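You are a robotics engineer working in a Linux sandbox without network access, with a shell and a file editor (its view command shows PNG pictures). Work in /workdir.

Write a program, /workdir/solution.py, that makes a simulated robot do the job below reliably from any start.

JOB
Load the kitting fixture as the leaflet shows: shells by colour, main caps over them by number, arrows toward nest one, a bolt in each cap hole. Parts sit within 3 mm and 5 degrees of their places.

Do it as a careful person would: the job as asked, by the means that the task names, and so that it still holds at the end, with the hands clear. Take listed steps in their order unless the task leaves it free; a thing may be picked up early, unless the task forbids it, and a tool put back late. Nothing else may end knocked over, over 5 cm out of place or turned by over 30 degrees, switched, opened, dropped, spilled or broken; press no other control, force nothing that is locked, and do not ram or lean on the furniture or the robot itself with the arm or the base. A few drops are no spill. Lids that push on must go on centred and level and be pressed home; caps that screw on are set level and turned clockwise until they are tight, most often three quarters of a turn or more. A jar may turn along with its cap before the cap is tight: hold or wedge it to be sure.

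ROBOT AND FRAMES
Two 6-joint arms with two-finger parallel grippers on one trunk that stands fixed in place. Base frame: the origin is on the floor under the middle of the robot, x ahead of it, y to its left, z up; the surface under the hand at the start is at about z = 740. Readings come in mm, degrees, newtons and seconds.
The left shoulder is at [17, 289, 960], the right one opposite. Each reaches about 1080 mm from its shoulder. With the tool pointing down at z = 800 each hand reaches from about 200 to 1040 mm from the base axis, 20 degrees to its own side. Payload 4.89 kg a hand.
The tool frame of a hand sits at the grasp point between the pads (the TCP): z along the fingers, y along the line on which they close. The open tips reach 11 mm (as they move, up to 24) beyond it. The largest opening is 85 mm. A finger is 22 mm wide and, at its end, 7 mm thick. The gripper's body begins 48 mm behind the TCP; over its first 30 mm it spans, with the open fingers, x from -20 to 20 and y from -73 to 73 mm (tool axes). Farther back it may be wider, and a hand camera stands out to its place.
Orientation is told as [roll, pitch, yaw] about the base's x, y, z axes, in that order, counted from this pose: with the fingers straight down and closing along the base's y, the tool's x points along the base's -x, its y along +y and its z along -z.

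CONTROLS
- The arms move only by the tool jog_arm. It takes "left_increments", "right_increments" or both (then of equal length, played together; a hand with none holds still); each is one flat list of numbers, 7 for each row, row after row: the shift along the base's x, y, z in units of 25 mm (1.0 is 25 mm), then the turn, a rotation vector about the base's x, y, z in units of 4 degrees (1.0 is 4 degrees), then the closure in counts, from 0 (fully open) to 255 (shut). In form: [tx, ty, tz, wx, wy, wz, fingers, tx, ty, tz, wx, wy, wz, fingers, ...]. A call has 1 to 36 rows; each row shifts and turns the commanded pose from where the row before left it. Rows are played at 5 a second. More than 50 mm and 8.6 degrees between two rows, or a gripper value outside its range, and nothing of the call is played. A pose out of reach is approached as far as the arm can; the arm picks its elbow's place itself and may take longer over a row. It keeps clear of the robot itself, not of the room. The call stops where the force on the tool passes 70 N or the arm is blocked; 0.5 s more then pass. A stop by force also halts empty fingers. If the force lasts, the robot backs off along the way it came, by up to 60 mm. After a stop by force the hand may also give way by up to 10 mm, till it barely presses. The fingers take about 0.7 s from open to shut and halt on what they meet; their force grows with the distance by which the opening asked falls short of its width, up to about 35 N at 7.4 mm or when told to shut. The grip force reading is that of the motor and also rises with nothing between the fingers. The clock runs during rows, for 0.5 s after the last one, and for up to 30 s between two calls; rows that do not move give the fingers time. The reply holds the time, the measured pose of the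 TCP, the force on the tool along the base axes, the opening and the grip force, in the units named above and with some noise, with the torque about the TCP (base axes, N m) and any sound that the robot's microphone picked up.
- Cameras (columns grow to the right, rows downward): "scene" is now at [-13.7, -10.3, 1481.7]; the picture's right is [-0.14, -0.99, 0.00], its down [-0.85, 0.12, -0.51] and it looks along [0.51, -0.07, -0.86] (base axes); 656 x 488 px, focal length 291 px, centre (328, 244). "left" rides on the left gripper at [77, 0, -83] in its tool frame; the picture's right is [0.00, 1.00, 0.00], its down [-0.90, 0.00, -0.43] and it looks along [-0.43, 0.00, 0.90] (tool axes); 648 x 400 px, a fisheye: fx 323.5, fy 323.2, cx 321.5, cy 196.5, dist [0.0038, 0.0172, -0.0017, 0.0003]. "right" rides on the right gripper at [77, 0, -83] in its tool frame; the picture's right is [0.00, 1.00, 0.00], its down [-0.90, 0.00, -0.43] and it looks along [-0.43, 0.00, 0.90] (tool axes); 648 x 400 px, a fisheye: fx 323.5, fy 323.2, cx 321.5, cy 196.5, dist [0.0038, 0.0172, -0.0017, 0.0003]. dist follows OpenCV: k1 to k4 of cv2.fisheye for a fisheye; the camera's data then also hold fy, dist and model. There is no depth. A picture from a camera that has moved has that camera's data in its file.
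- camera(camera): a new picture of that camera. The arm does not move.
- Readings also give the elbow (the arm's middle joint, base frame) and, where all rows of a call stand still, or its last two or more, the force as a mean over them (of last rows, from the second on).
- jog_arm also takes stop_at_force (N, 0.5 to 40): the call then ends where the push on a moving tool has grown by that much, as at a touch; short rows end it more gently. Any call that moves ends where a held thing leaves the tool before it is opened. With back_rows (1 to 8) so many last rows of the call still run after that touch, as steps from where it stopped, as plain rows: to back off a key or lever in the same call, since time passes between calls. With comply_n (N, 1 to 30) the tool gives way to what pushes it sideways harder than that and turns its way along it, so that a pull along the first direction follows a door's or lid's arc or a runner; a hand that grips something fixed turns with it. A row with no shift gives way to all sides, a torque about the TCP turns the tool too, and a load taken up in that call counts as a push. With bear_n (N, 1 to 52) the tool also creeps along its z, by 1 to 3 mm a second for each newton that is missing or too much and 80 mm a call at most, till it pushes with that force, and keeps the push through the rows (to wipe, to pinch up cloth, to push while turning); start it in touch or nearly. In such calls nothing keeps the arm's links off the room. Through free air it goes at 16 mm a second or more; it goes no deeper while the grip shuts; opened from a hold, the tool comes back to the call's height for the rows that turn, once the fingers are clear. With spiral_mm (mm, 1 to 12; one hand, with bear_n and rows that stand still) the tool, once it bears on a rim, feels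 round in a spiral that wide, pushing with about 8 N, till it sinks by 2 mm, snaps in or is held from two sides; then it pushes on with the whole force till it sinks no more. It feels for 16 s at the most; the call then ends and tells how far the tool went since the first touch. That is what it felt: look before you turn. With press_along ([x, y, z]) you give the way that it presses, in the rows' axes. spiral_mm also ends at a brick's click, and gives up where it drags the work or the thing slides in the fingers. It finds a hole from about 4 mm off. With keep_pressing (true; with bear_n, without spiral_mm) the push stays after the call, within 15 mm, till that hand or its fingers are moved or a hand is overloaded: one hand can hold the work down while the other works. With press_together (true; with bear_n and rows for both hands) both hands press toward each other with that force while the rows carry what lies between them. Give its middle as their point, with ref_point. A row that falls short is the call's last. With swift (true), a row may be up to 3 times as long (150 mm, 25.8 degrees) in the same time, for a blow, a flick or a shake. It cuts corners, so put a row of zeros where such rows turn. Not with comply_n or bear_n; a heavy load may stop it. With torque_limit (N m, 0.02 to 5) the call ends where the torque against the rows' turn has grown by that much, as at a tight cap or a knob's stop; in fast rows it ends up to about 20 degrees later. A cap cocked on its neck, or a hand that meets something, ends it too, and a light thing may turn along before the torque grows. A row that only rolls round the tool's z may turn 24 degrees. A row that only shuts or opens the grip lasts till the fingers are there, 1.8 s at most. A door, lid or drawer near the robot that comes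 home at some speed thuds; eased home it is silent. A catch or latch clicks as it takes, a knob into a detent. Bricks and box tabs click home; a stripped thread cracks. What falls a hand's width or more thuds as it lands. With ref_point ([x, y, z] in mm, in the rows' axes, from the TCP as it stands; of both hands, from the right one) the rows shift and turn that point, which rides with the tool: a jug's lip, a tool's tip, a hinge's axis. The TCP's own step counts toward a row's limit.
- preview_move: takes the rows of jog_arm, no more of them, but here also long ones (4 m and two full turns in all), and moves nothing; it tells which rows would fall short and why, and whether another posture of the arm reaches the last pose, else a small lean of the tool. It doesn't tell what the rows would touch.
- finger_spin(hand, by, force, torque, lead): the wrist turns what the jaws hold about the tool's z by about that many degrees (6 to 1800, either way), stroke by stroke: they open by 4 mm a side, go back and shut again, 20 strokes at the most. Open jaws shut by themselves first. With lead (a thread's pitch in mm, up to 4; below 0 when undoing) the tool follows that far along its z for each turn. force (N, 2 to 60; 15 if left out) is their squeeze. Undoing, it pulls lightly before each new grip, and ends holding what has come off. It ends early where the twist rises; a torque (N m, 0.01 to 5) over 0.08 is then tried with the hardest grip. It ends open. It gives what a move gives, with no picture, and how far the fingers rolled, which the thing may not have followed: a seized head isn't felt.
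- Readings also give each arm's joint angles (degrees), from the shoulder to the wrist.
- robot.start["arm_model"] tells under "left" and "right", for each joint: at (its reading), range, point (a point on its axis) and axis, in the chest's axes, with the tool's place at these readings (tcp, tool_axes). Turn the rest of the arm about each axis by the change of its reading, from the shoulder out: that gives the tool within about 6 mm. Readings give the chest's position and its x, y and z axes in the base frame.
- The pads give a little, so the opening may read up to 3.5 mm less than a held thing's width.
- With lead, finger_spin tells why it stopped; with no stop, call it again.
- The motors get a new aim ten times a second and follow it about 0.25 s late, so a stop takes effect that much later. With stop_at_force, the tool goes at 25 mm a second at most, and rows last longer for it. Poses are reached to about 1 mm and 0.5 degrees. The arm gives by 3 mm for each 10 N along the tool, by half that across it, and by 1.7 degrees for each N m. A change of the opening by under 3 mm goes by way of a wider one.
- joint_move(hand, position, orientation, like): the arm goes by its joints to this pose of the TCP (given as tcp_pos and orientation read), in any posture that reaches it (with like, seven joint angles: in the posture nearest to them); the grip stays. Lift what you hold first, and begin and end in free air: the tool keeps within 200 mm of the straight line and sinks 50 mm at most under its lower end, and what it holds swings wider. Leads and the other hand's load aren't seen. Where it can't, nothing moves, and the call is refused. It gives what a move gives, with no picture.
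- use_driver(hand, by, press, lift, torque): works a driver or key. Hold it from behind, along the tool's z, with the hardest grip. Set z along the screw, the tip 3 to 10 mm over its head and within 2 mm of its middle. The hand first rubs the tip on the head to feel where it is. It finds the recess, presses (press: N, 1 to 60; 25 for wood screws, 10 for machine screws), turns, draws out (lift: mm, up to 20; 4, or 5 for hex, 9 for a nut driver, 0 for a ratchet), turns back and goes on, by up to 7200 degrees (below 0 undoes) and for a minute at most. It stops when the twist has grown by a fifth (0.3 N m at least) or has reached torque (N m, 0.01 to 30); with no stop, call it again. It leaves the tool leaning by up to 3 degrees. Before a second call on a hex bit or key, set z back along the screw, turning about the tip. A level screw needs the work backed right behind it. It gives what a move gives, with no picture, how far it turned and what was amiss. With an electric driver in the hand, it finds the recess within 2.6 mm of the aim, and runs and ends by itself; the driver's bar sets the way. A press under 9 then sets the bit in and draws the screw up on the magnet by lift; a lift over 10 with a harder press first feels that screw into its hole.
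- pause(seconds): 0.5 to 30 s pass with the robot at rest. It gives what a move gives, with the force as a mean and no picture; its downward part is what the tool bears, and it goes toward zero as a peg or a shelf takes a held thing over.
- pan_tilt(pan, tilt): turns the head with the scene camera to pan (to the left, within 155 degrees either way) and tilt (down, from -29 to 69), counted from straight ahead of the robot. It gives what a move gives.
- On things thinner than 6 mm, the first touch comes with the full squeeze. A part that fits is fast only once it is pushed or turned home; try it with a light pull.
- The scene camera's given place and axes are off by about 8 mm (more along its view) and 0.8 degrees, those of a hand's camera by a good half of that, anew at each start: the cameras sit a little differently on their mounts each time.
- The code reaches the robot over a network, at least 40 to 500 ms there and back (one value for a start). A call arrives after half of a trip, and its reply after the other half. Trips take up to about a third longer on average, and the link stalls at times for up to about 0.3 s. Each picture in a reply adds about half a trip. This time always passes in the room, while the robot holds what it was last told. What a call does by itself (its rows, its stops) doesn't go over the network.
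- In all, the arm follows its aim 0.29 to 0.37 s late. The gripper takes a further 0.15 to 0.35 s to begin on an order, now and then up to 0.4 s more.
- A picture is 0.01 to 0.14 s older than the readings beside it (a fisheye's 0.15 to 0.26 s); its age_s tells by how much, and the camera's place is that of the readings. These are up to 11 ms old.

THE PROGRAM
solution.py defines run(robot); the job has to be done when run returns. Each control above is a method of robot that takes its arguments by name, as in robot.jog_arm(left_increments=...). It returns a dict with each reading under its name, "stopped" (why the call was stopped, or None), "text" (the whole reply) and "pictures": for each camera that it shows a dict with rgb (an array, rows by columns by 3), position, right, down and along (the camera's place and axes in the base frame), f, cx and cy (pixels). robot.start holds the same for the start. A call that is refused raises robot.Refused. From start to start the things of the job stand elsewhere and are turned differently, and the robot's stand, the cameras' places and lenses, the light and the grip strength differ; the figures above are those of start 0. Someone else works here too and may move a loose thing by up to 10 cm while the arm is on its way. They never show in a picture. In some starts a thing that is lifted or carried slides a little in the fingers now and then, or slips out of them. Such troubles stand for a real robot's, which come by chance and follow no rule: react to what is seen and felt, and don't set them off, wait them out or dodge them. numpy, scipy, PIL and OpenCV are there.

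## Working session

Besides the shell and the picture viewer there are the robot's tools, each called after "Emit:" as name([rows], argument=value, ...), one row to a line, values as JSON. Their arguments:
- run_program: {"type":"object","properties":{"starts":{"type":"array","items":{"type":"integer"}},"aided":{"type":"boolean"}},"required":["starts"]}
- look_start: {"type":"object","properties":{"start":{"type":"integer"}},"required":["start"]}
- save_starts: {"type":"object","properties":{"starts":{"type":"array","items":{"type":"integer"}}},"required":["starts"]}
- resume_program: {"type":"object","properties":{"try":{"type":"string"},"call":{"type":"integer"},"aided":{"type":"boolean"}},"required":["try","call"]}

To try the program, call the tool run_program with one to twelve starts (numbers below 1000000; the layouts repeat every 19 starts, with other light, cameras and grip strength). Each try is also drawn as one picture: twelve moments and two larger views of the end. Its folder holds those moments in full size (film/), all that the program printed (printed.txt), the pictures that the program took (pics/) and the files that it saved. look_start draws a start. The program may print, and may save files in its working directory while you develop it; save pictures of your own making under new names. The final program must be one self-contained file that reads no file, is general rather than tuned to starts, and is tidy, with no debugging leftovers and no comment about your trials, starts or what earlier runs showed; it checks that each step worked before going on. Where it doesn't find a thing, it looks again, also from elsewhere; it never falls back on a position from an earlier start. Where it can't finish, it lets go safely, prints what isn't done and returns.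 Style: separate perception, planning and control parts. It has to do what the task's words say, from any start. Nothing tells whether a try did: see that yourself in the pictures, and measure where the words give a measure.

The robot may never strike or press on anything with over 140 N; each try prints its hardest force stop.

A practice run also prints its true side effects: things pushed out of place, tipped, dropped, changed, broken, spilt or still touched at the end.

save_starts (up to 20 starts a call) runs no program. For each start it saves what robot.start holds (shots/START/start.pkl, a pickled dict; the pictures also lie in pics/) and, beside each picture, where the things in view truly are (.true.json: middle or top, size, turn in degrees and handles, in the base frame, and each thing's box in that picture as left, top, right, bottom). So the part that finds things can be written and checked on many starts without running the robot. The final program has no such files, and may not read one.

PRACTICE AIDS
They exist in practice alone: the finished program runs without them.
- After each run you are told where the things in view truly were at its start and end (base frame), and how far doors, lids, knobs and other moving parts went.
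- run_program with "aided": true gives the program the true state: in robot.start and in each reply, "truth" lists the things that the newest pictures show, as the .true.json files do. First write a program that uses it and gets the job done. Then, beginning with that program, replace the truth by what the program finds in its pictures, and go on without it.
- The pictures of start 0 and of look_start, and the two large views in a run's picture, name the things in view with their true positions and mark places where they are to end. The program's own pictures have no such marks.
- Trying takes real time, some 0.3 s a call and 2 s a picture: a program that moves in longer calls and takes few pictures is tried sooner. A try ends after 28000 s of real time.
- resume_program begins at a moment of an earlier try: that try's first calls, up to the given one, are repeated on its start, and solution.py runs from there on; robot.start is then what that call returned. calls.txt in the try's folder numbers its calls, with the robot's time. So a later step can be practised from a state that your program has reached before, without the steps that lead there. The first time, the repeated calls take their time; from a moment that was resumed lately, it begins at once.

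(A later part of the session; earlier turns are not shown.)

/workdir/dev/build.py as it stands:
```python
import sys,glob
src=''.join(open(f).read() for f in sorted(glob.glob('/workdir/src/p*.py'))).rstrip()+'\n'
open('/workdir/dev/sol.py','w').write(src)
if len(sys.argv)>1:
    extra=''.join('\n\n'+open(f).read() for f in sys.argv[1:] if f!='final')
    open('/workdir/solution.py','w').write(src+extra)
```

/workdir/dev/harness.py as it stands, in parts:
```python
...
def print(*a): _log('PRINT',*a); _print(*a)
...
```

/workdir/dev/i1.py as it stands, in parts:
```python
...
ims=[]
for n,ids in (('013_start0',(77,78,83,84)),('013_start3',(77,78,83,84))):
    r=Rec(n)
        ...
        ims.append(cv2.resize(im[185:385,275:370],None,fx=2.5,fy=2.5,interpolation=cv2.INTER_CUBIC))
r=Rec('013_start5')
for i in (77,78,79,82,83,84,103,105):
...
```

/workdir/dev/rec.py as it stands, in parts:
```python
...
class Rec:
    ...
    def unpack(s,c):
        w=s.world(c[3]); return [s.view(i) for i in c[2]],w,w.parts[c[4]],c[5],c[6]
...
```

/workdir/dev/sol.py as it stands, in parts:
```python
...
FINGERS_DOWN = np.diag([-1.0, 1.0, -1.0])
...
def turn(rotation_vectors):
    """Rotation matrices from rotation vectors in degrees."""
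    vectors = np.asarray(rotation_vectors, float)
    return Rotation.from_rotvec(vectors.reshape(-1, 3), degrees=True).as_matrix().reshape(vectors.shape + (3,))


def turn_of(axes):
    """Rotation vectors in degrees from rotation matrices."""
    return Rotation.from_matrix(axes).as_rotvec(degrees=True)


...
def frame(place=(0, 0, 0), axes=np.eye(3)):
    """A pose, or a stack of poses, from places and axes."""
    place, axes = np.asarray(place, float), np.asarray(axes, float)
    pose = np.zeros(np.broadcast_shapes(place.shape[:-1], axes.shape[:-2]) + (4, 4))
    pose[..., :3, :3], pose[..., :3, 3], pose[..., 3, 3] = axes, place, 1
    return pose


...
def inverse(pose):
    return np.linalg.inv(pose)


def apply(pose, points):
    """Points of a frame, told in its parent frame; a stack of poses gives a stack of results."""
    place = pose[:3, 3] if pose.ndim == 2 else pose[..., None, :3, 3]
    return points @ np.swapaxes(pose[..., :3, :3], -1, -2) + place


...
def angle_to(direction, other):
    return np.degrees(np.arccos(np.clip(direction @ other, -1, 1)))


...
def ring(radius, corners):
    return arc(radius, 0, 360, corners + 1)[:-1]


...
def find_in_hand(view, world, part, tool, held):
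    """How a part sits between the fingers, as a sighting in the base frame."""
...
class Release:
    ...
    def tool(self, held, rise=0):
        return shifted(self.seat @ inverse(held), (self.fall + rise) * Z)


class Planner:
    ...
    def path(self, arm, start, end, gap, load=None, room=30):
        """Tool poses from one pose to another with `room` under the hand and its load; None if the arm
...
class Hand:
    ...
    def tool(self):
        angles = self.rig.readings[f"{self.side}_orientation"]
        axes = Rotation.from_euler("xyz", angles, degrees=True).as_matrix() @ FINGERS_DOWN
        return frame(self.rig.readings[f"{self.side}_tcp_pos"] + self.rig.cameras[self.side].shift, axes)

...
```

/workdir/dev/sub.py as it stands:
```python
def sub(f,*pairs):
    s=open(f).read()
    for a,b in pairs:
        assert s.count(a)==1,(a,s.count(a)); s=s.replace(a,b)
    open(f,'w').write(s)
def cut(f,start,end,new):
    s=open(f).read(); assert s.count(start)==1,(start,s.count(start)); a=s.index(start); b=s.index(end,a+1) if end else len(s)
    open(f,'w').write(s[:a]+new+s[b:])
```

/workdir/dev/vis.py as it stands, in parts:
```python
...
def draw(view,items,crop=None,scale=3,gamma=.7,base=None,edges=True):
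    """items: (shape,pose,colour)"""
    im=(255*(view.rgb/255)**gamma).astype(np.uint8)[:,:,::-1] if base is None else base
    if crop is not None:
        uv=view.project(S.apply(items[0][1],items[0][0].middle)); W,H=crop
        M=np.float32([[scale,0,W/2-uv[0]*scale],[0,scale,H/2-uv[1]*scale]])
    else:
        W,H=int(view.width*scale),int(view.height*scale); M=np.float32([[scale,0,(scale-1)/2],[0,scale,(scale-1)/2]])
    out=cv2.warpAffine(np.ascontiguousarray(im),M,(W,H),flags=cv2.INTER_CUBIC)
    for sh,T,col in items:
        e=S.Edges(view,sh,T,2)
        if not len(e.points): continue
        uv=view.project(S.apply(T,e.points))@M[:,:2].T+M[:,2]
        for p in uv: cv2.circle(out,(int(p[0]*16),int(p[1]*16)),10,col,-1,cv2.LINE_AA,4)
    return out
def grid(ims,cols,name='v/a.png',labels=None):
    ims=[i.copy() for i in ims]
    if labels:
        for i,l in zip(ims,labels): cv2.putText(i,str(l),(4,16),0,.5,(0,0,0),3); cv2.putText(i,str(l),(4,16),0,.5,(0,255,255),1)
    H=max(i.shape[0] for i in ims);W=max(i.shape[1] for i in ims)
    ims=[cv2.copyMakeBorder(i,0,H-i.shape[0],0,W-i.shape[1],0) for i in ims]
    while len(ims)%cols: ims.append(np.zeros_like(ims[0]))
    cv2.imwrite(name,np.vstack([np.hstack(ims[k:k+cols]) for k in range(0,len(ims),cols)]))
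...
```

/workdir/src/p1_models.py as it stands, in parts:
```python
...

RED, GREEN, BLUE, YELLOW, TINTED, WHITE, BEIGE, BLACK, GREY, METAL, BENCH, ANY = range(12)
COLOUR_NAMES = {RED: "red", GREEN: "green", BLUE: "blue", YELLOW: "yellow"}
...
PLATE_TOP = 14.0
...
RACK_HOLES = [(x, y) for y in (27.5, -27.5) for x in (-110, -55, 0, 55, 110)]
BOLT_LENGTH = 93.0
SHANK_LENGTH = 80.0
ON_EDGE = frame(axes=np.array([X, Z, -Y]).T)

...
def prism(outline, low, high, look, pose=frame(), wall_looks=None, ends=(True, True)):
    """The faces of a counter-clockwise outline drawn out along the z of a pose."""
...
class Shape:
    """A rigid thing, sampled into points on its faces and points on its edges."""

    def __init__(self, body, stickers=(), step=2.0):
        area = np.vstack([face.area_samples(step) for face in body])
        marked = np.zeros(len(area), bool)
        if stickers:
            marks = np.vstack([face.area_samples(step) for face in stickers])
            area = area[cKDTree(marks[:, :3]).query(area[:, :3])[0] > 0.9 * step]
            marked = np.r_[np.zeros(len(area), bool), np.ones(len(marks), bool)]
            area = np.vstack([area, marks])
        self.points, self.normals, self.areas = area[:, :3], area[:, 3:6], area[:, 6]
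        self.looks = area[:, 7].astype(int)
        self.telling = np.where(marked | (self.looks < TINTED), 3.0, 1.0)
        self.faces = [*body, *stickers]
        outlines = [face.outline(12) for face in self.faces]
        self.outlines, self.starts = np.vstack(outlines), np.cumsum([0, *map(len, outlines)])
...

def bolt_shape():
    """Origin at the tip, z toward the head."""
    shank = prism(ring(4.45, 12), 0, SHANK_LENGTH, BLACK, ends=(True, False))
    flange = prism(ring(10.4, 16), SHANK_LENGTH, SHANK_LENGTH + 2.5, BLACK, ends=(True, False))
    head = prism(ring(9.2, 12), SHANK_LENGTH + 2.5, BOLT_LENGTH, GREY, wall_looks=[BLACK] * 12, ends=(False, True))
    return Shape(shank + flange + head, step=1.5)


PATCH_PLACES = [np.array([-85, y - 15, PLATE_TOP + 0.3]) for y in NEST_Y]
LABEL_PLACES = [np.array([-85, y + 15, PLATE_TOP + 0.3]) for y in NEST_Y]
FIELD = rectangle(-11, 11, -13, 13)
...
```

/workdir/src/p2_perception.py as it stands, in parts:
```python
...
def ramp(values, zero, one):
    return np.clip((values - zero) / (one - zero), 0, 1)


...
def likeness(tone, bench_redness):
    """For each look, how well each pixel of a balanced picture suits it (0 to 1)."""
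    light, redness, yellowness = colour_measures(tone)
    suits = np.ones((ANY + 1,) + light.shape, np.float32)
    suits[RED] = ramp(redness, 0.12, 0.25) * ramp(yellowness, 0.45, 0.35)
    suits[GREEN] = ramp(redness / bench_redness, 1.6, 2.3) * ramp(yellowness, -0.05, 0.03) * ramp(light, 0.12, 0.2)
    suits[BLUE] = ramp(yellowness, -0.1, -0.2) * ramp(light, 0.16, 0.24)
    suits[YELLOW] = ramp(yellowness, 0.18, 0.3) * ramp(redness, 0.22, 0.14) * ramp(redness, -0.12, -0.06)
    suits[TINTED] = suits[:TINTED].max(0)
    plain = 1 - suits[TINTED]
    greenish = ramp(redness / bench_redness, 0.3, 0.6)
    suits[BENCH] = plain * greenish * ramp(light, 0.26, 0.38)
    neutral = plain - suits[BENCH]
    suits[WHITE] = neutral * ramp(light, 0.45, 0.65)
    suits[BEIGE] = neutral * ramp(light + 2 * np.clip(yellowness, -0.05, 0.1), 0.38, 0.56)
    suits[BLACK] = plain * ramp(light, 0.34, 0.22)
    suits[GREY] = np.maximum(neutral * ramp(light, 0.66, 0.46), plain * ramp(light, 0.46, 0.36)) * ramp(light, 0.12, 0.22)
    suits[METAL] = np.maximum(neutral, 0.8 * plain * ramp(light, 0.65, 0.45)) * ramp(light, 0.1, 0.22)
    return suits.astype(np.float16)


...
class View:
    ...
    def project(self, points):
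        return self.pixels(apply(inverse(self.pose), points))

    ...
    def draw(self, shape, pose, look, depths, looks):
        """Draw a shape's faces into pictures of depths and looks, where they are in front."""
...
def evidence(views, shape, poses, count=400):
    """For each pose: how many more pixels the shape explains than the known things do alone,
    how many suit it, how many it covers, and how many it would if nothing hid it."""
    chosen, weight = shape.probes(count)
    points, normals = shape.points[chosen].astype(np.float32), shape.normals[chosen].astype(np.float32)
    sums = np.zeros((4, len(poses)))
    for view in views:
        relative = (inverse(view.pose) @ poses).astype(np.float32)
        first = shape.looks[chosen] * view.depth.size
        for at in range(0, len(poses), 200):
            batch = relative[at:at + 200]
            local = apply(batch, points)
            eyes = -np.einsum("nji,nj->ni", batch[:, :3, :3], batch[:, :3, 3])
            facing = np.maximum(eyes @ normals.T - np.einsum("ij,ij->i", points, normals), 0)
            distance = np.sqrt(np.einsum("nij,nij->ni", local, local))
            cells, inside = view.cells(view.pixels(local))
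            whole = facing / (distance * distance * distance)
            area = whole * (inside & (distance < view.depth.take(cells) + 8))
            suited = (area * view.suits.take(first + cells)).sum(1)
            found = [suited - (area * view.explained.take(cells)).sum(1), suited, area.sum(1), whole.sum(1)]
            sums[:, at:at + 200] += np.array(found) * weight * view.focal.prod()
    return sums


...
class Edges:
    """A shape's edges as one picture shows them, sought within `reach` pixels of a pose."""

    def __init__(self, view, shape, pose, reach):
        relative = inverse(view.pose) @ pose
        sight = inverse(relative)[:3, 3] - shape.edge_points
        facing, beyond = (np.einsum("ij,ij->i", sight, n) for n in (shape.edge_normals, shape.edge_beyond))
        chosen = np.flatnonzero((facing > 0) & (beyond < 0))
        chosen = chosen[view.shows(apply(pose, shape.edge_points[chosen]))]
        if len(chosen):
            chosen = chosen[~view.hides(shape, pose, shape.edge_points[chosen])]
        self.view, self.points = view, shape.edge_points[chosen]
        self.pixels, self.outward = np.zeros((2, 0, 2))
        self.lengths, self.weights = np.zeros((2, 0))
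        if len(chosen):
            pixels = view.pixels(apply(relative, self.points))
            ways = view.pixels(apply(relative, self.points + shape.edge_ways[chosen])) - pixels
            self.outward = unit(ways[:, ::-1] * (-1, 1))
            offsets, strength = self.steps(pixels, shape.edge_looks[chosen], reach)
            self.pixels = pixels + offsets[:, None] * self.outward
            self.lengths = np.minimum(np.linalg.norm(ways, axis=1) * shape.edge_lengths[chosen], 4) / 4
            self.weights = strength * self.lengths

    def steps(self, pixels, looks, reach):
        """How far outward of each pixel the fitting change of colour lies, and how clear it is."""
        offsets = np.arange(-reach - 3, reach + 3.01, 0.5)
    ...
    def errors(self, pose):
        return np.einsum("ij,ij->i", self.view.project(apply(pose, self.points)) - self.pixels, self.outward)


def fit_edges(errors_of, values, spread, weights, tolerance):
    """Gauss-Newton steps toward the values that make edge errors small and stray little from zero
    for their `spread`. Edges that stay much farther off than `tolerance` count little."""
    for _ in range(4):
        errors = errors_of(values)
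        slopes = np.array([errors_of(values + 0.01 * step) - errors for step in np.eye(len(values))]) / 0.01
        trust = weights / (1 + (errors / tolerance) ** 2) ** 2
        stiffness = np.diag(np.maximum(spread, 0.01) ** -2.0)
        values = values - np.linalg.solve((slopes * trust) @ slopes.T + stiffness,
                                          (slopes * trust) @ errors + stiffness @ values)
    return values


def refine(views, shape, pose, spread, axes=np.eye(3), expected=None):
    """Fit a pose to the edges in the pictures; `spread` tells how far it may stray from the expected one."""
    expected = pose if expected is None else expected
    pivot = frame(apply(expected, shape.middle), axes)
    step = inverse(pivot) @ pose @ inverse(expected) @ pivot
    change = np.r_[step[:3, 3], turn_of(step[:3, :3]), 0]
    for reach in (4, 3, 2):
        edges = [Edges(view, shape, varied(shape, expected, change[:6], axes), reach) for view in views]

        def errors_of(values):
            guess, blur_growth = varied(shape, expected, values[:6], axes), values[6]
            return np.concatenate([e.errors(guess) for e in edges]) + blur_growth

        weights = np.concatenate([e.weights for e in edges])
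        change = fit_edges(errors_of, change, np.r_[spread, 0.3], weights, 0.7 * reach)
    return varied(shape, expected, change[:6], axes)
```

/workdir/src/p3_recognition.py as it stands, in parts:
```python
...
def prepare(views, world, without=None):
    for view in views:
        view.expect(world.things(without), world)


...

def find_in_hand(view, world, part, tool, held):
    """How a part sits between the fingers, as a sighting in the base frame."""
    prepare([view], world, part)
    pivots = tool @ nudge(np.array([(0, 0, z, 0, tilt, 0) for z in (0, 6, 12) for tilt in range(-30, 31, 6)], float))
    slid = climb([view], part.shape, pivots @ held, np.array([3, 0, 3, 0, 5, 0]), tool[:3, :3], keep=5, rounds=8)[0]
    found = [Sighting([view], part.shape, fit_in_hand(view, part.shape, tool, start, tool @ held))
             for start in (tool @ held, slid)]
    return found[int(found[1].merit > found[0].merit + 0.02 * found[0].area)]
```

View /workdir/v/a.png

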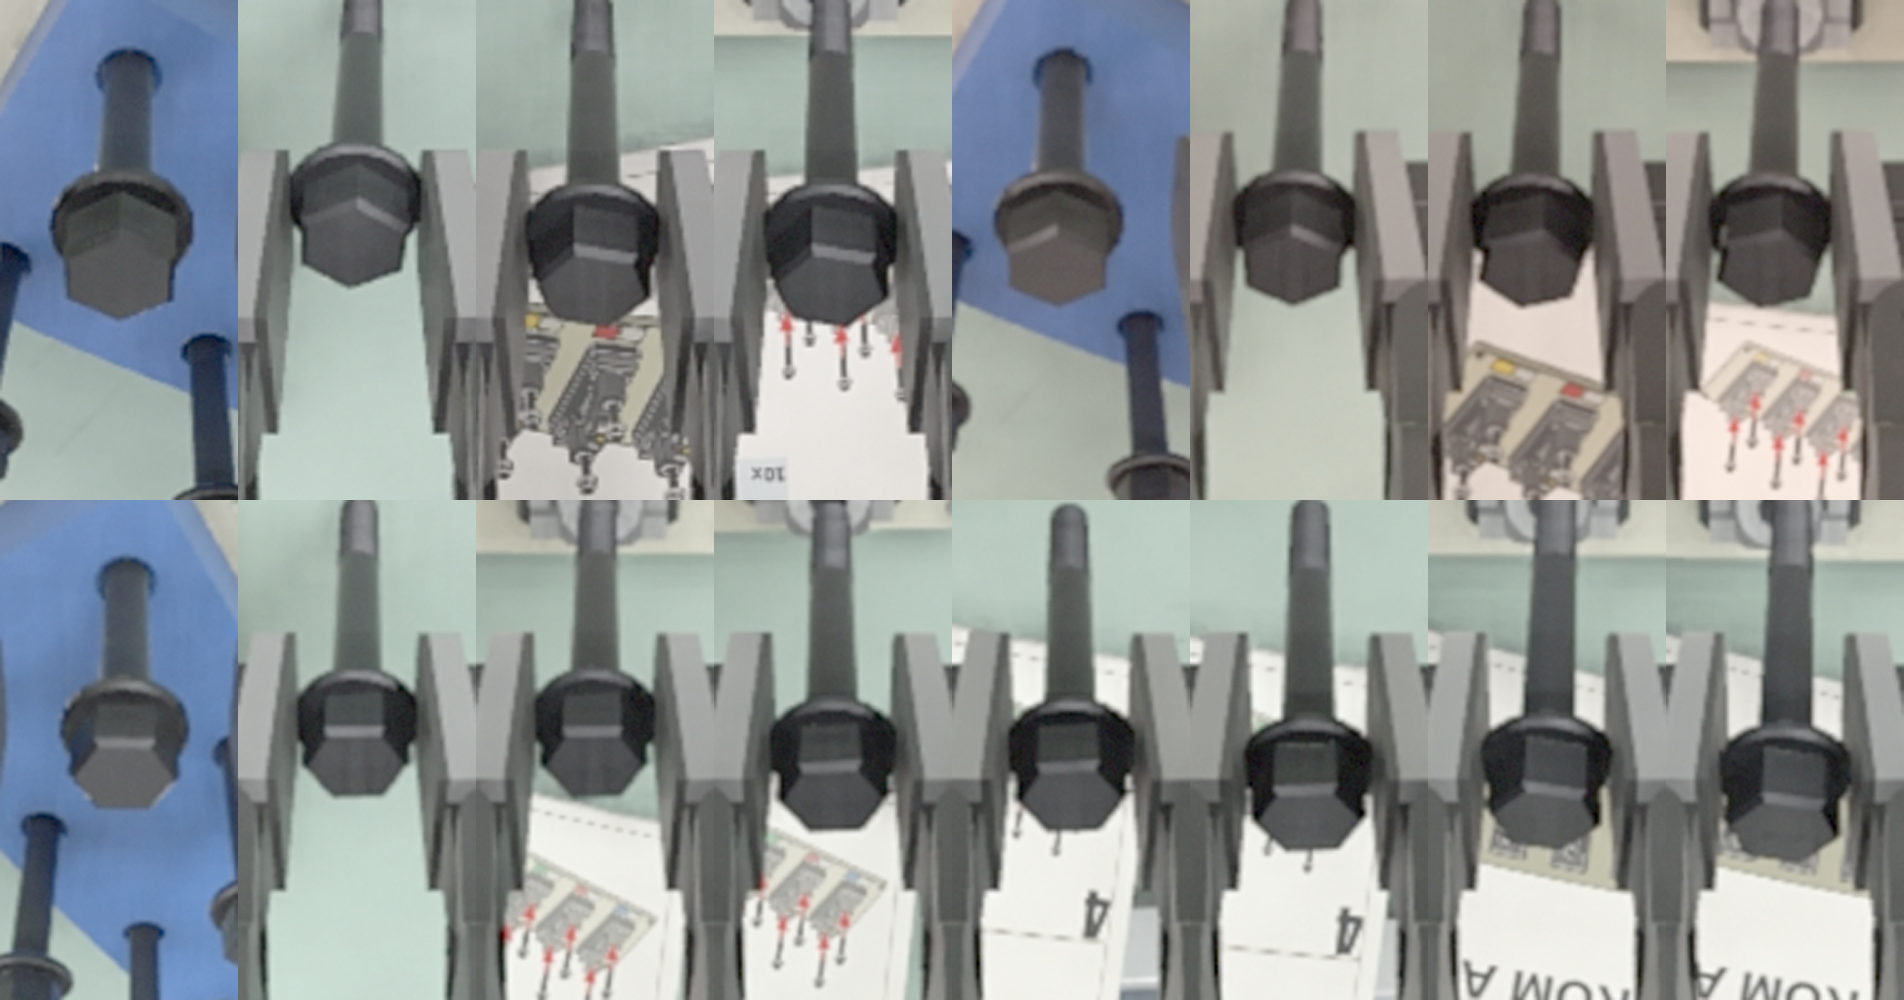

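```bash
cd /workdir && cp -r src src_013 && python - <<'E'
import sys; sys.path.insert(0,'dev')
from sub import *
sub('src/p1_models.py',
("BLACK, GREY, METAL, BENCH, ANY = range(12)","BLACK, GREY, METAL, BENCH, DARK, ANY = range(13)"),
('''    """A rigid thing, sampled into points on its faces and points on its edges."""

    def __init__(self, body, stickers=(), step=2.0):
''','''    """A rigid thing, sampled into points on its faces and points on its edges.

    Its poses leave open by which of the `spins` it is turned about its z.
    """

    def __init__(self, body, stickers=(), step=2.0, spins=(0,)):
        self.spins = frame(axes=turn(np.outer(spins, Z)))
'''),
("PATCH_PLACES = [np.array([-85, y - 15, PLATE_TOP + 0.3])","PATCH_PLACES = [np.array([-85, y - 15, PLATE_TOP + 1])"),
("LABEL_PLACES = [np.array([-85, y + 15, PLATE_TOP + 0.3])","LABEL_PLACES = [np.array([-85, y + 15, PLATE_TOP + 1])"))
cut('src/p1_models.py','def bolt_shape():','PATCH_PLACES =','''def bolt_shape(rt=4.5, zt=25, rs=4.45, rf=10.4, z0=80, z1=82.5, rh=9.6, z2=93, zb=0):
    """Origin at the tip, z toward the head."""
    thread = prism(ring(rt, 12), zb, zt, DARK)
    shank = prism(ring(rs, 12), zt, z0, BLACK, ends=(False, False))
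    flange = prism(ring(rf, 18), z0, z1, BLACK)
    head = prism(ring(rh, 6), z1, z2, DARK, ends=(False, True))
    return Shape(thread + shank + flange + head, step=1.5, spins=range(0, 60, 10))


''')
sub('src/p2_perception.py',
("    suits[METAL] = np.max","    suits[DARK] = np.maximum(suits[BLACK], suits[GREY])\n    suits[METAL] = np.max"),
('''    def __init__(self, view, shape, pose, reach):
        relative''','''    def __init__(self, view, shape, pose, reach, spin):
        pose = pose @ spin
        relative'''),
("            self.weights = strength * self.lengths\n","            self.weights = strength * self.lengths\n            self.support = self.weights @ ramp(np.abs(offsets), reach, 0) / self.lengths.sum()\n        self.points = apply(spin, self.points)\n"),
("        self.lengths, self.weights = np.zeros((2, 0))\n","        self.lengths, self.weights = np.zeros((2, 0))\n        self.support = 0\n"),
("def fit_edges(",'''def edges_of(view, shape, pose, reach):
    return max((Edges(view, shape, pose, reach, spin) for spin in shape.spins), key=lambda edges: edges.support)


def fit_edges('''),
("edges = [Edges(view, shape, varied","edges = [edges_of(view, shape, varied"))
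s=open('src/p3_recognition.py').read().replace('Edges(view','edges_of(view'); open('src/p3_recognition.py','w').write(s)
sub('dev/vis.py',("S.Edges(view,sh,T,2)","S.edges_of(view,sh,T,2)"))
E
python dev/build.py
cat > dev/i2.py <<'E'
from rec import *
data=[]
for n in ('013_start0','013_start3','013_start5'):
    r=Rec(n); k=0
    for c in r.calls:
        if c[1] not in('track','find_in_hand') or c[3]['parts'][c[4]][0]!='bolt' or len(c[2])!=1: continue
        vs,w,p,a,T=r.unpack(c); v=vs[0]
        ts=[t for t in v.truth or [] if 'bolt' in t['name']]
        ref=apply(v.tool,48*Z) if c[1]=='find_in_hand' else apply(T,46.5*Z)
        if not ts: continue
        t=min(ts,key=lambda t:np.linalg.norm(np.array(t['centre'])-ref))
        if np.linalg.norm(t['centre']-ref)>10 or t['tilt']>1: continue
        prepare(vs,w,p); m=np.array(t['centre'],float)
        if c[1]=='track': m[2]=794.5 if m[2]<800 else 820.5
        v.suits=v.explained=None
        data.append((v,frame(m-46.5*Z),c[1],t['yaw'],n)); k+=1
        if k>=14: break
print(len(data),[(d[0].id,d[2][0]) for d in data])
names='rt zt rs rf z0 z1 rh z2 zb'.split()
P=dict(zip(names,(4.5,25,4.45,10.4,80,82.5,9.6,93,0)))
poses=[d[1] for d in data]
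for it in range(4):
    sh=bolt_shape(**P)
    poses=[refine([d[0]],sh,T,np.array([.5,.5,.3,.5,.5,0]),expected=d[1]) for d,T in zip(data,poses)]
    A=[];b=[];W=[]
    for d,T in zip(data,poses):
        e=edges_of(d[0],sh,T,3); q=e.points; err=e.errors(T); rad=np.linalg.norm(q[:,:2],axis=1); z=q[:,2]; out=np.c_[q[:,:2]/rad[:,None],0*z]
        near=lambda x:np.abs(z-x)<.01
        isT=(z<P['zt']+.01)&(rad<6); isS=(rad<6)&~isT; isF=(z<P['z1']+.01)&(rad>P['rf']-.2)&(z>70); isH=(z>70)&~isF&~isS
        D=[out*isT[:,None],Z*(near(P['zt']))[:,None],out*isS[:,None],out*isF[:,None],Z*(near(P['z0']))[:,None],Z*(near(P['z1'])&isF)[:,None],out*(isH*rad/P['rh'])[:,None],Z*near(P['z2'])[:,None],Z*near(P['zb'])[:,None]]
        J=np.array([np.einsum('ij,ij->i',d[0].project(apply(T,q+.01*x))-d[0].project(apply(T,q)),e.outward)/.01 for x in D]).T
        A.append(J);b.append(err);W.append(e.weights/(1+(err/1.5)**2)**2)
    A=np.vstack(A);b=np.concatenate(b);W=np.concatenate(W)
    H=(A.T*W)@A+np.eye(9)*1; dx=-np.linalg.solve(H,(A.T*W)@b)
    for k,x in zip(names,dx): P[k]=round(P[k]+1.3*x,2)
    print(P,'rms',np.sqrt(W@b**2/W.sum()).round(2),np.diag(H).round())
sh=bolt_shape(**P); ims=[]
for d,T in list(zip(data,poses))[::3][:12]:
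    ims.append(vis.draw(d[0],[(sh,T,(0,0,255))],(320,560),3.3,gamma=.5))
vis.grid(ims,6)
for d,T in zip(data,poses): print(d[4][-1],d[0].id,d[2][0],(apply(T,46.5*Z)-apply(d[1],46.5*Z))@d[0].tool[:3,:3],turn_of(T[:3,:3])@d[0].tool[:3,:3],end=' | ')
E
python dev/i2.py
```

```text
33 [(76, 't'), (77, 't'), (80, 't'), (81, 't'), (82, 't'), (85, 't'), (86, 't'), (87, 't'), (88, 'f'), (89, 'f'), (90, 't'), (91, 't'), (92, 't'), (93, 'f'), (76, 't'), (77, 't'), (80, 't'), (81, 't'), (82, 't'), (76, 't'), (77, 't'), (78, 'f'), (81, 'f'), (82, 'f'), (86, 't'), (87, 't'), (88, 't'), (89, 'f'), (90, 'f'), (91, 't'), (92, 't'), (93, 't'), (94, 'f')]
{'rt': np.float64(4.8), 'zt': np.float64(24.52), 'rs': np.float64(4.36), 'rf': np.float64(10.21), 'z0': np.float64(80.37), 'z1': np.float64(82.95), 'rh': np.float64(9.64), 'z2': np.float64(92.27), 'zb': np.float64(0.91)} rms 0.72 [ 367.    2. 1627. 1759.  142.   46. 1314.  141.   10.]
{'rt': np.float64(4.83), 'zt': np.float64(24.38), 'rs': np.float64(4.36), 'rf': np.float64(10.14), 'z0': np.float64(80.99), 'z1': np.float64(83.35), 'rh': np.float64(9.67), 'z2': np.float64(91.74), 'zb': np.float64(1.18)} rms 0.66 [ 414.    3. 1712. 1983.  168.   39. 1529.  337.   11.]
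{'rt': np.float64(4.83), 'zt': np.float64(24.26), 'rs': np.float64(4.35), 'rf': np.float64(10.12), 'z0': np.float64(81.26), 'z1': np.float64(83.63), 'rh': np.float64(9.71), 'z2': np.float64(91.49), 'zb': np.float64(1.27)} rms 0.6 [ 410.    3. 1747. 2318.  248.   39. 1632.  527.   11.]
{'rt': np.float64(4.83), 'zt': np.float64(24.12), 'rs': np.float64(4.36), 'rf': np.float64(10.12), 'z0': np.float64(81.36), 'z1': np.float64(83.66), 'rh': np.float64(9.73), 'z2': np.float64(91.41), 'zb': np.float64(1.22)} rms 0.59 [ 407.    3. 1775. 2384.  264.   39. 1612.  500.   11.]
0 76 t [0.1  0.01 0.03] [-0.07 -0.14 -0.  ] | 0 77 t [0.21 0.   0.08] [ 0.27 -0.17  0.01] | 0 80 t [ 0.55 -0.41  0.09] [-0.03 -0.39  0.01] | 0 81 t [0.32 0.09 0.08] [ 0.19 -0.3   0.  ] | 0 82 t [ 0.18 -0.08  0.  ] [ 0.13 -0.29 -0.  ] | 0 85 t [ 0.46 -0.74  0.09] [-0.5  -0.38 -0.  ] | 0 86 t [0.29 0.12 0.07] [ 0.16 -0.27 -0.  ] | 0 87 t [ 0.26 -0.14  0.07] [ 0.29 -0.3  -0.  ] | 0 88 f [-0.1  -0.21  0.04] [ 0.13 -0.44 -0.  ] | 0 89 f [-0.13 -0.17  0.04] [ 0.36  0.08 -0.  ] | 0 90 t [ 0.77 -0.63  0.15] [-0.21 -0.58  0.  ] | 0 91 t [ 0.32 -0.1   0.07] [ 0.05 -0.27  0.  ] | 0 92 t [ 0.21 -0.09  0.04] [ 0.29 -0.24  0.01] | 0 93 f [-0.47 -0.24 -0.06] [-0.56 -0.54  0.  ] | 3 76 t [ 0.67 -0.57  0.12] [-0.2  -0.52  0.  ] | 3 77 t [ 0.54 -0.73  0.12] [ 0.04 -0.5   0.01] | 3 80 t [ 0.66 -0.21  0.16] [-0.11 -0.5   0.01] | 3 81 t [ 0.75 -0.42  0.14] [ 0.08 -0.59 -0.  ] | 3 82 t [ 0.75 -0.84  0.2 ] [ 0.31 -0.62  0.01] | 5 76 t [0.88 0.27 0.17] [ 0.1  -0.68 -0.  ] | 5 77 t [0.77 0.52 0.19] [ 0.41 -0.69  0.  ] | 5 78 f [0.4  0.17 0.15] [-0.41 -0.13  0.01] | 5 81 f [0.65 0.26 0.21] [-0.29  0.13  0.01] | 5 82 f [0.46 0.7  0.22] [-0.78 -0.73  0.02] | 5 86 t [1.03 0.21 0.  ] [ 0.15 -0.71 -0.05] | 5 87 t [0.95 0.26 0.18] [ 0.45 -0.73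  0.  ] | 5 88 t [1.01 0.45 0.23] [ 0.37 -0.79 -0.  ] | 5 89 f [0.43 0.82 0.08] [ 0.09  0.03 -0.  ] | 5 90 f [0.27 0.49 0.12] [-0.24 -0.    0.01] | 5 91 t [0.81 0.33 0.15] [ 0.2 -0.6 -0. ] | 5 92 t [0.79 0.26 0.15] [ 0.3  -0.59 -0.  ] | 5 93 t [0.74 0.47 0.15] [ 0.43 -0.61 -0.  ] | 5 94 f [0.37 0.27 0.09] [-0.74 -0.15  0.01] | 
```

View /workdir/v/a.png

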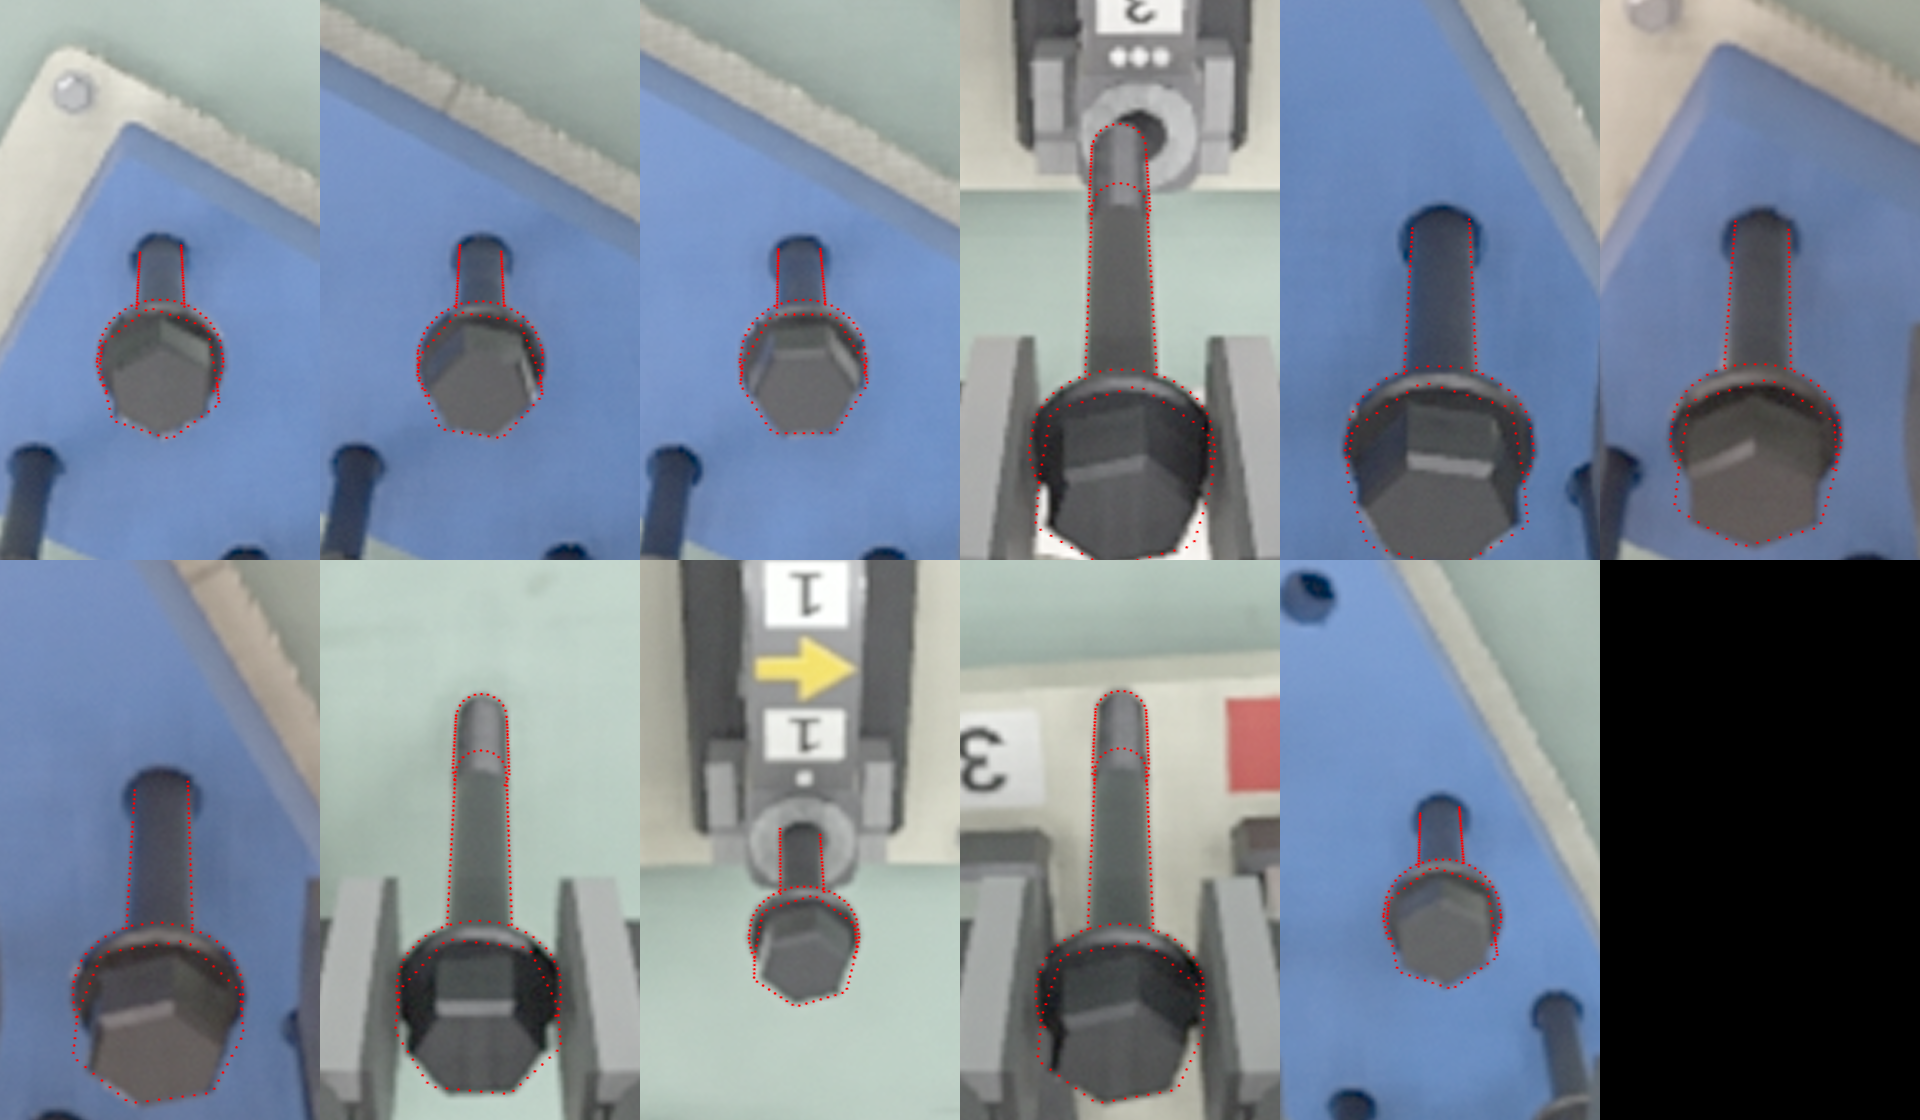

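```bash
cd /workdir && sed -i 's/(4.5,25,4.45,10.4,80,82.5,9.6,93,0)/(4.9,30,4.4,10.4,80,82.5,8.6,93,0)/; s/round(P\[k\]+1.3\*x,2)/round(float(P[k]+1.3*x),2)/; s/range(4):/range(6):/' dev/i2.py && python dev/i2.py | tail -n +2
```

```text
{'rt': 4.87, 'zt': 30.11, 'rs': 4.32, 'rf': 10.15, 'z0': 80.72, 'z1': 83.34, 'rh': 8.56, 'z2': 92.64, 'zb': 0.45} rms 0.67 [ 689.   33. 1547. 1710.   71.   87. 1699.  485.   10.]
{'rt': 4.86, 'zt': 30.09, 'rs': 4.31, 'rf': 10.17, 'z0': 81.02, 'z1': 83.29, 'rh': 8.42, 'z2': 92.55, 'zb': 0.69} rms 0.52 [ 701.   36. 1682. 2663.  249.   91. 1738.  620.   11.]
{'rt': 4.86, 'zt': 30.03, 'rs': 4.32, 'rf': 10.18, 'z0': 80.98, 'z1': 83.26, 'rh': 8.37, 'z2': 92.57, 'zb': 0.68} rms 0.48 [ 703.   37. 1700. 2730.  266.   96. 1884.  646.   11.]
{'rt': 4.86, 'zt': 29.99, 'rs': 4.32, 'rf': 10.18, 'z0': 80.94, 'z1': 83.22, 'rh': 8.35, 'z2': 92.55, 'zb': 0.66} rms 0.48 [ 703.   36. 1696. 2740.  266.   98. 1898.  648.   11.]
{'rt': 4.86, 'zt': 29.95, 'rs': 4.32, 'rf': 10.18, 'z0': 80.9, 'z1': 83.19, 'rh': 8.35, 'z2': 92.52, 'zb': 0.62} rms 0.48 [ 702.   36. 1696. 2737.  266.   98. 1899.  647.   11.]
{'rt': 4.86, 'zt': 29.91, 'rs': 4.32, 'rf': 10.18, 'z0': 80.86, 'z1': 83.16, 'rh': 8.35, 'z2': 92.49, 'zb': 0.59} rms 0.48 [ 702.   36. 1695. 2734.  265.   98. 1898.  647.   11.]
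0 76 t [-0.09  0.01 -0.02] [0.07 0.33 0.  ] | 0 77 t [ 0.    0.03 -0.05] [0.15 0.06 0.  ] | 0 80 t [ 0.14 -0.46  0.04] [-0.11 -0.11  0.01] | 0 81 t [0.1  0.09 0.01] [ 0.3   0.19 -0.  ] | 0 82 t [-0.06 -0.11 -0.03] [ 0.26 -0.07 -0.  ] | 0 85 t [-0.03 -0.67 -0.01] [-0.42 -0.04 -0.  ] | 0 86 t [-0.15  0.12 -0.03] [0.18 0.27 0.  ] | 0 87 t [ 0.02 -0.11 -0.02] [ 0.22 -0.2  -0.  ] | 0 88 f [-0.39 -0.24 -0.02] [ 0.06 -0.43 -0.  ] | 0 89 f [-0.46 -0.19 -0.02] [ 0.3   0.07 -0.  ] | 0 90 t [ 0.35 -0.74  0.06] [-0.25 -0.24  0.  ] | 0 91 t [ 0.06 -0.07  0.01] [ 0.12  0.24 -0.  ] | 0 92 t [-0.07 -0.05 -0.02] [ 0.28 -0.11  0.01] | 0 93 f [-0.77 -0.22 -0.16] [-0.66 -0.51  0.  ] | 3 76 t [ 0.35 -0.5   0.07] [-0.28  0.04  0.  ] | 3 77 t [ 0.3  -0.76  0.02] [ 0.1  -0.18  0.  ] | 3 80 t [ 0.32 -0.24  0.09] [-0.12 -0.27 -0.  ] | 3 81 t [ 0.36 -0.4   0.06] [ 0.12  0.03 -0.  ] | 3 82 t [ 0.6  -0.81  0.1 ] [ 0.35 -0.26 -0.  ] | 5 76 t [0.61 0.3  0.1 ] [ 0.1  -0.11 -0.  ] | 5 77 t [0.65 0.48 0.11] [ 0.32 -0.3  -0.  ] | 5 78 f [ 0.04  0.1  -0.  ] [-0.47 -0.02  0.01] | 5 81 f [0.32 0.23 0.11] [-0.27  0.17  0.01] | 5 82 f [0.12 0.69 0.14] [-0.85 -0.69  0.02] | 5 86 t [0.72 0.18 0.  ] [ 0.13 -0.5  -0.04] | 5 87 t [0.7  0.14 0.11] [ 0.62 -0.22  0.  ] | 5 88 t [0.84 0.49 0.16] [ 0.24 -0.52 -0.  ] | 5 89 f [0.16 0.81 0.02] [ 0.08  0.08 -0.  ] | 5 90 f [-0.05  0.52  0.02] [-0.35 -0.02  0.01] | 5 91 t [0.36 0.3  0.06] [ 0.22 -0.28 -0.  ] | 5 92 t [0.54 0.24 0.09] [ 0.49 -0.05 -0.  ] | 5 93 t [0.59 0.49 0.09] [ 0.36 -0.3  -0.  ] | 5 94 f [0.09 0.27 0.  ] [-0.75 -0.06  0.01] | 
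```

```bash
cd /workdir && python - <<'E'
import sys; sys.path.insert(0,'dev')
from sub import *
cut('src/p1_models.py','def bolt_shape(','PATCH_PLACES =','''def bolt_shape():
    """Origin at the tip, z toward the head."""
    thread = prism(ring(4.9, 12), 0.5, 30, DARK)
    shank = prism(ring(4.35, 12), 30, 80.9, BLACK, ends=(False, False))
    flange = prism(ring(10.2, 18), 80.9, 83.2, BLACK)
    head = prism(ring(8.4, 6), 83.2, 92.5, DARK, ends=(False, True))
    return Shape(thread + shank + flange + head, step=1.5, spins=range(0, 60, 10))


''')
sub('src/p1_models.py',("BOLT_LENGTH = 93.0\nSHANK_LENGTH = 80.0\n",""))
E
python dev/build.py
cat > dev/i3.py <<'E'
from rec import *
import time
ims=[]
for n in sys.argv[1:]:
    r=Rec(n)
    for c in r.calls:
        if c[1]!='find_in_hand' or c[3]['parts'][c[4]][0]!='bolt': continue
        vs,w,p,a,T=r.unpack(c); v=vs[0]
        ts=[t for t in v.truth or [] if 'bolt' in t['name']]
        if not ts: continue
        t=min(ts,key=lambda t:np.linalg.norm(np.array(t['centre'])-apply(v.tool,48*Z)))
        if np.linalg.norm(t['centre']-apply(v.tool,48*Z))>20: continue
        held=frame((0,0,94.7),FINGERS_DOWN); t0=time.process_time()
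        s=find_in_hand(v,w,p,v.tool,held); t0=time.process_time()-t0
        print(n[-1],v.id,'true',apply(inverse(v.tool),np.array(t['centre'],float)).round(1),'err',((apply(s.pose,46.5*Z)-t['centre'])@v.tool[:3,:3]).round(1),'tilt %.1f'%angle_to(s.pose[:3,2],Z),t['tilt'],'s%.2f a%.2f e%.2f %.1fs'%(s.suits,s.adds,s.traced,t0))
E
python dev/i3.py 013_start0 013_start3 013_start5
```

```text
0 78 true [ 2.1  1.6 54.4] err [-4.7 -1.2 -1.1] tilt 8.6 2 s0.96 a0.62 e0.64 0.3s
0 79 true [ 2.   0.8 54.8] err [-1.  -0.2 -0.5] tilt 5.2 3 s0.94 a0.27 e0.69 0.3s
0 83 true [ 0.8  0.7 49.6] err [-1.2 -0.8  0. ] tilt 1.1 2 s0.95 a0.10 e0.75 0.3s
0 84 true [ 0.2  0.2 49.6] err [-0.6 -0.2  0.2] tilt 1.7 2 s0.97 a0.11 e0.75 0.3s
0 88 true [ 0.5 -0.1 49.7] err [-0.7 -0.3  0.4] tilt 0.5 0 s0.95 a0.12 e0.74 0.3s
0 89 true [ 0.7 -0.1 49.6] err [-1.  -0.2  0.7] tilt 0.4 1 s0.96 a0.11 e0.72 0.3s
0 93 true [ 0.7  0.7 47.9] err [-1.  -0.2 -0.1] tilt 1.0 1 s0.93 a0.57 e0.73 0.3s
0 94 true [ 0.6  1.2 47.8] err [-0.9 -0.8  0.1] tilt 1.3 1 s0.96 a0.15 e0.74 0.3s
0 106 true [ 1.8  0.  47.6] err [-1.2 -0.6  0.8] tilt 2.6 3 s0.95 a0.60 e0.77 0.3s
0 107 true [ 1.1 -0.7 47.8] err [-0.4 -0.2  0.4] tilt 0.3 0 s0.95 a0.18 e0.77 0.3s
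0 111 true [ 0.5 -0.4 47.9] err [-1.2 -0.2 -0.1] tilt 0.5 1 s0.96 a0.61 e0.74 0.3s
0 112 true [-0.1 -0.1 46.8] err [ 0.  -0.9  0.4] tilt 3.0 3 s0.96 a0.35 e0.69 0.3s
0 113 true [ 0.2 -0.5 46.8] err [-0.4 -0.3  0.6] tilt 2.8 3 s0.96 a0.33 e0.69 0.3s
0 114 true [ 0.3 -0.4 46.9] err [-0.6 -0.5  0.6] tilt 2.0 3 s0.96 a0.33 e0.69 0.3s
0 115 true [ 1.4 -0.8 46.1] err [-0.9  0.1  0.6] tilt 2.2 3 s0.96 a0.32 e0.69 0.3s
0 116 true [ 0.3  0.  45.8] err [ 0.5 -0.8  0.5] tilt 0.4 1 s0.95 a0.27 e0.68 0.3s
0 117 true [ 2.  -0.5 45.5] err [-8.3 -0.4 -0.1] tilt 10.8 2 s0.98 a0.28 e0.61 0.3s
0 118 true [ 2.1 -0.3 45.4] err [-8.7 -0.4  0.5] tilt 11.2 1 s0.98 a0.26 e0.61 0.3s
3 78 true [-0.6  0.4 48.5] err [-0.3  0.2  0.4] tilt 1.5 2 s0.97 a0.63 e0.75 0.2s
3 79 true [-1.5  0.8 48.6] err [ 0.7 -0.3  0.9] tilt 4.4 5 s0.98 a0.58 e0.76 0.2s
3 83 true [-1.6  1.6 48.7] err [ 0.3 -0.7  0.3] tilt 1.1 2 s0.97 a0.36 e0.76 0.2s
3 84 true [-1.4  1.  48.2] err [ 0.2 -0.4  0.5] tilt 3.5 4 s0.98 a0.57 e0.77 0.2s
3 85 true [-1.7  1.3 47.9] err [ 0.6 -0.7  0.4] tilt 3.9 4 s0.98 a0.58 e0.74 0.3s
3 86 true [-1.1  1.  47.7] err [-0.  -0.   0.8] tilt 3.2 4 s0.98 a0.57 e0.75 0.3s
3 87 true [-1.1  1.1 47.5] err [ 0.3 -0.2  0.6] tilt 3.6 3 s0.98 a0.56 e0.74 0.3s
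3 88 true [-1.2  1.5 47.1] err [-0.  -0.6  0.9] tilt 3.1 3 s0.98 a0.57 e0.74 0.3s
3 89 true [-0.2  0.7 46.6] err [-0.6 -0.   1.8] tilt 4.3 5 s0.98 a0.56 e0.76 0.3s
3 90 true [-0.2  1.2 46.6] err [-0.8 -0.7  1.7] tilt 3.2 4 s0.98 a0.55 e0.77 0.3s
5 78 true [-2.4  0.6 50.7] err [ 0.4  0.1 -0.6] tilt 0.5 1 s0.97 a0.62 e0.76 0.3s
5 79 true [-1.7  0.2 50.7] err [ 0.2  0.4 -0. ] tilt 3.9 3 s0.97 a0.57 e0.72 0.3s
5 80 true [-2.2 -1.1 47.1] err [-3.9  0.9  0.3] tilt 4.4 3 s0.98 a0.57 e0.69 0.3s
5 81 true [-1.9 -0.4 47.4] err [-4.9  0.4 -0.1] tilt 7.4 1 s0.98 a0.53 e0.69 0.3s
5 82 true [-1.8 -0.4 43.5] err [-0.6  0.7  0.9] tilt 1.3 1 s0.98 a0.40 e0.75 0.3s
5 83 true [-2.  -0.7 43.2] err [-0.8  0.9  1.3] tilt 13.5 13 s0.97 a0.10 e0.76 0.3s
5 84 true [-1.1 -0.1 39.5] err [-0.9  0.5  1.3] tilt 10.8 10 s0.97 a0.12 e0.79 0.3s
5 85 true [-0.6  0.2 39.2] err [-5.8  0.2  7.1] tilt 7.4 10 s0.98 a0.15 e0.70 0.3s
5 89 true [-0.4 -0.5 48.3] err [ 0.5  0.8 -0.5] tilt 0.0 1 s0.97 a0.53 e0.73 0.3s
5 90 true [-0.1 -0.5 48.2] err [-0.5  0.5  0.7] tilt 0.3 1 s0.98 a0.34 e0.76 0.3s
5 94 true [-0.9  0.5 48.4] err [ 0.4  0.3 -0.4] tilt 0.8 1 s0.97 a0.57 e0.75 0.3s
5 95 true [-0.9 -0.3 48.3] err [-0.4  1.   0.6] tilt 0.3 0 s0.97 a0.13 e0.77 0.3s
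5 99 true [-1.5  0.3 47.1] err [-0.1 -0.   0.9] tilt 0.3 1 s0.97 a0.62 e0.77 0.3s
5 100 true [-0.9  0.4 46.8] err [-1.   0.4  1.7] tilt 4.4 5 s0.98 a0.10 e0.77 0.3s
5 101 true [-1.2  0.4 43.6] err [-4.5  0.6  0.8] tilt 1.8 5 s0.99 a0.11 e0.66 0.3s
5 102 true [-0.4  0.6 43.7] err [-5.8  0.6  1.3] tilt 1.4 6 s0.98 a0.11 e0.66 0.3s
5 103 true [ 1.8  1.2 39.4] err [-6.4 -0.2  3.2] tilt 4.1 11 s0.98 a0.10 e0.69 0.3s
5 104 true [ 2.8  0.8 38.6] err [-7.1 -0.1  3. ] tilt 3.4 11 s0.98 a0.10 e0.70 0.3s
5 105 true [ 1.   0.2 36.9] err [-8.2  0.7  7.5] tilt 9.8 9 s0.99 a0.12 e0.65 0.3s
5 106 true [ 0.7  0.3 37.2] err [-5.1  0.6  3.2] tilt 4.3 9 s0.98 a0.10 e0.69 0.3s
```

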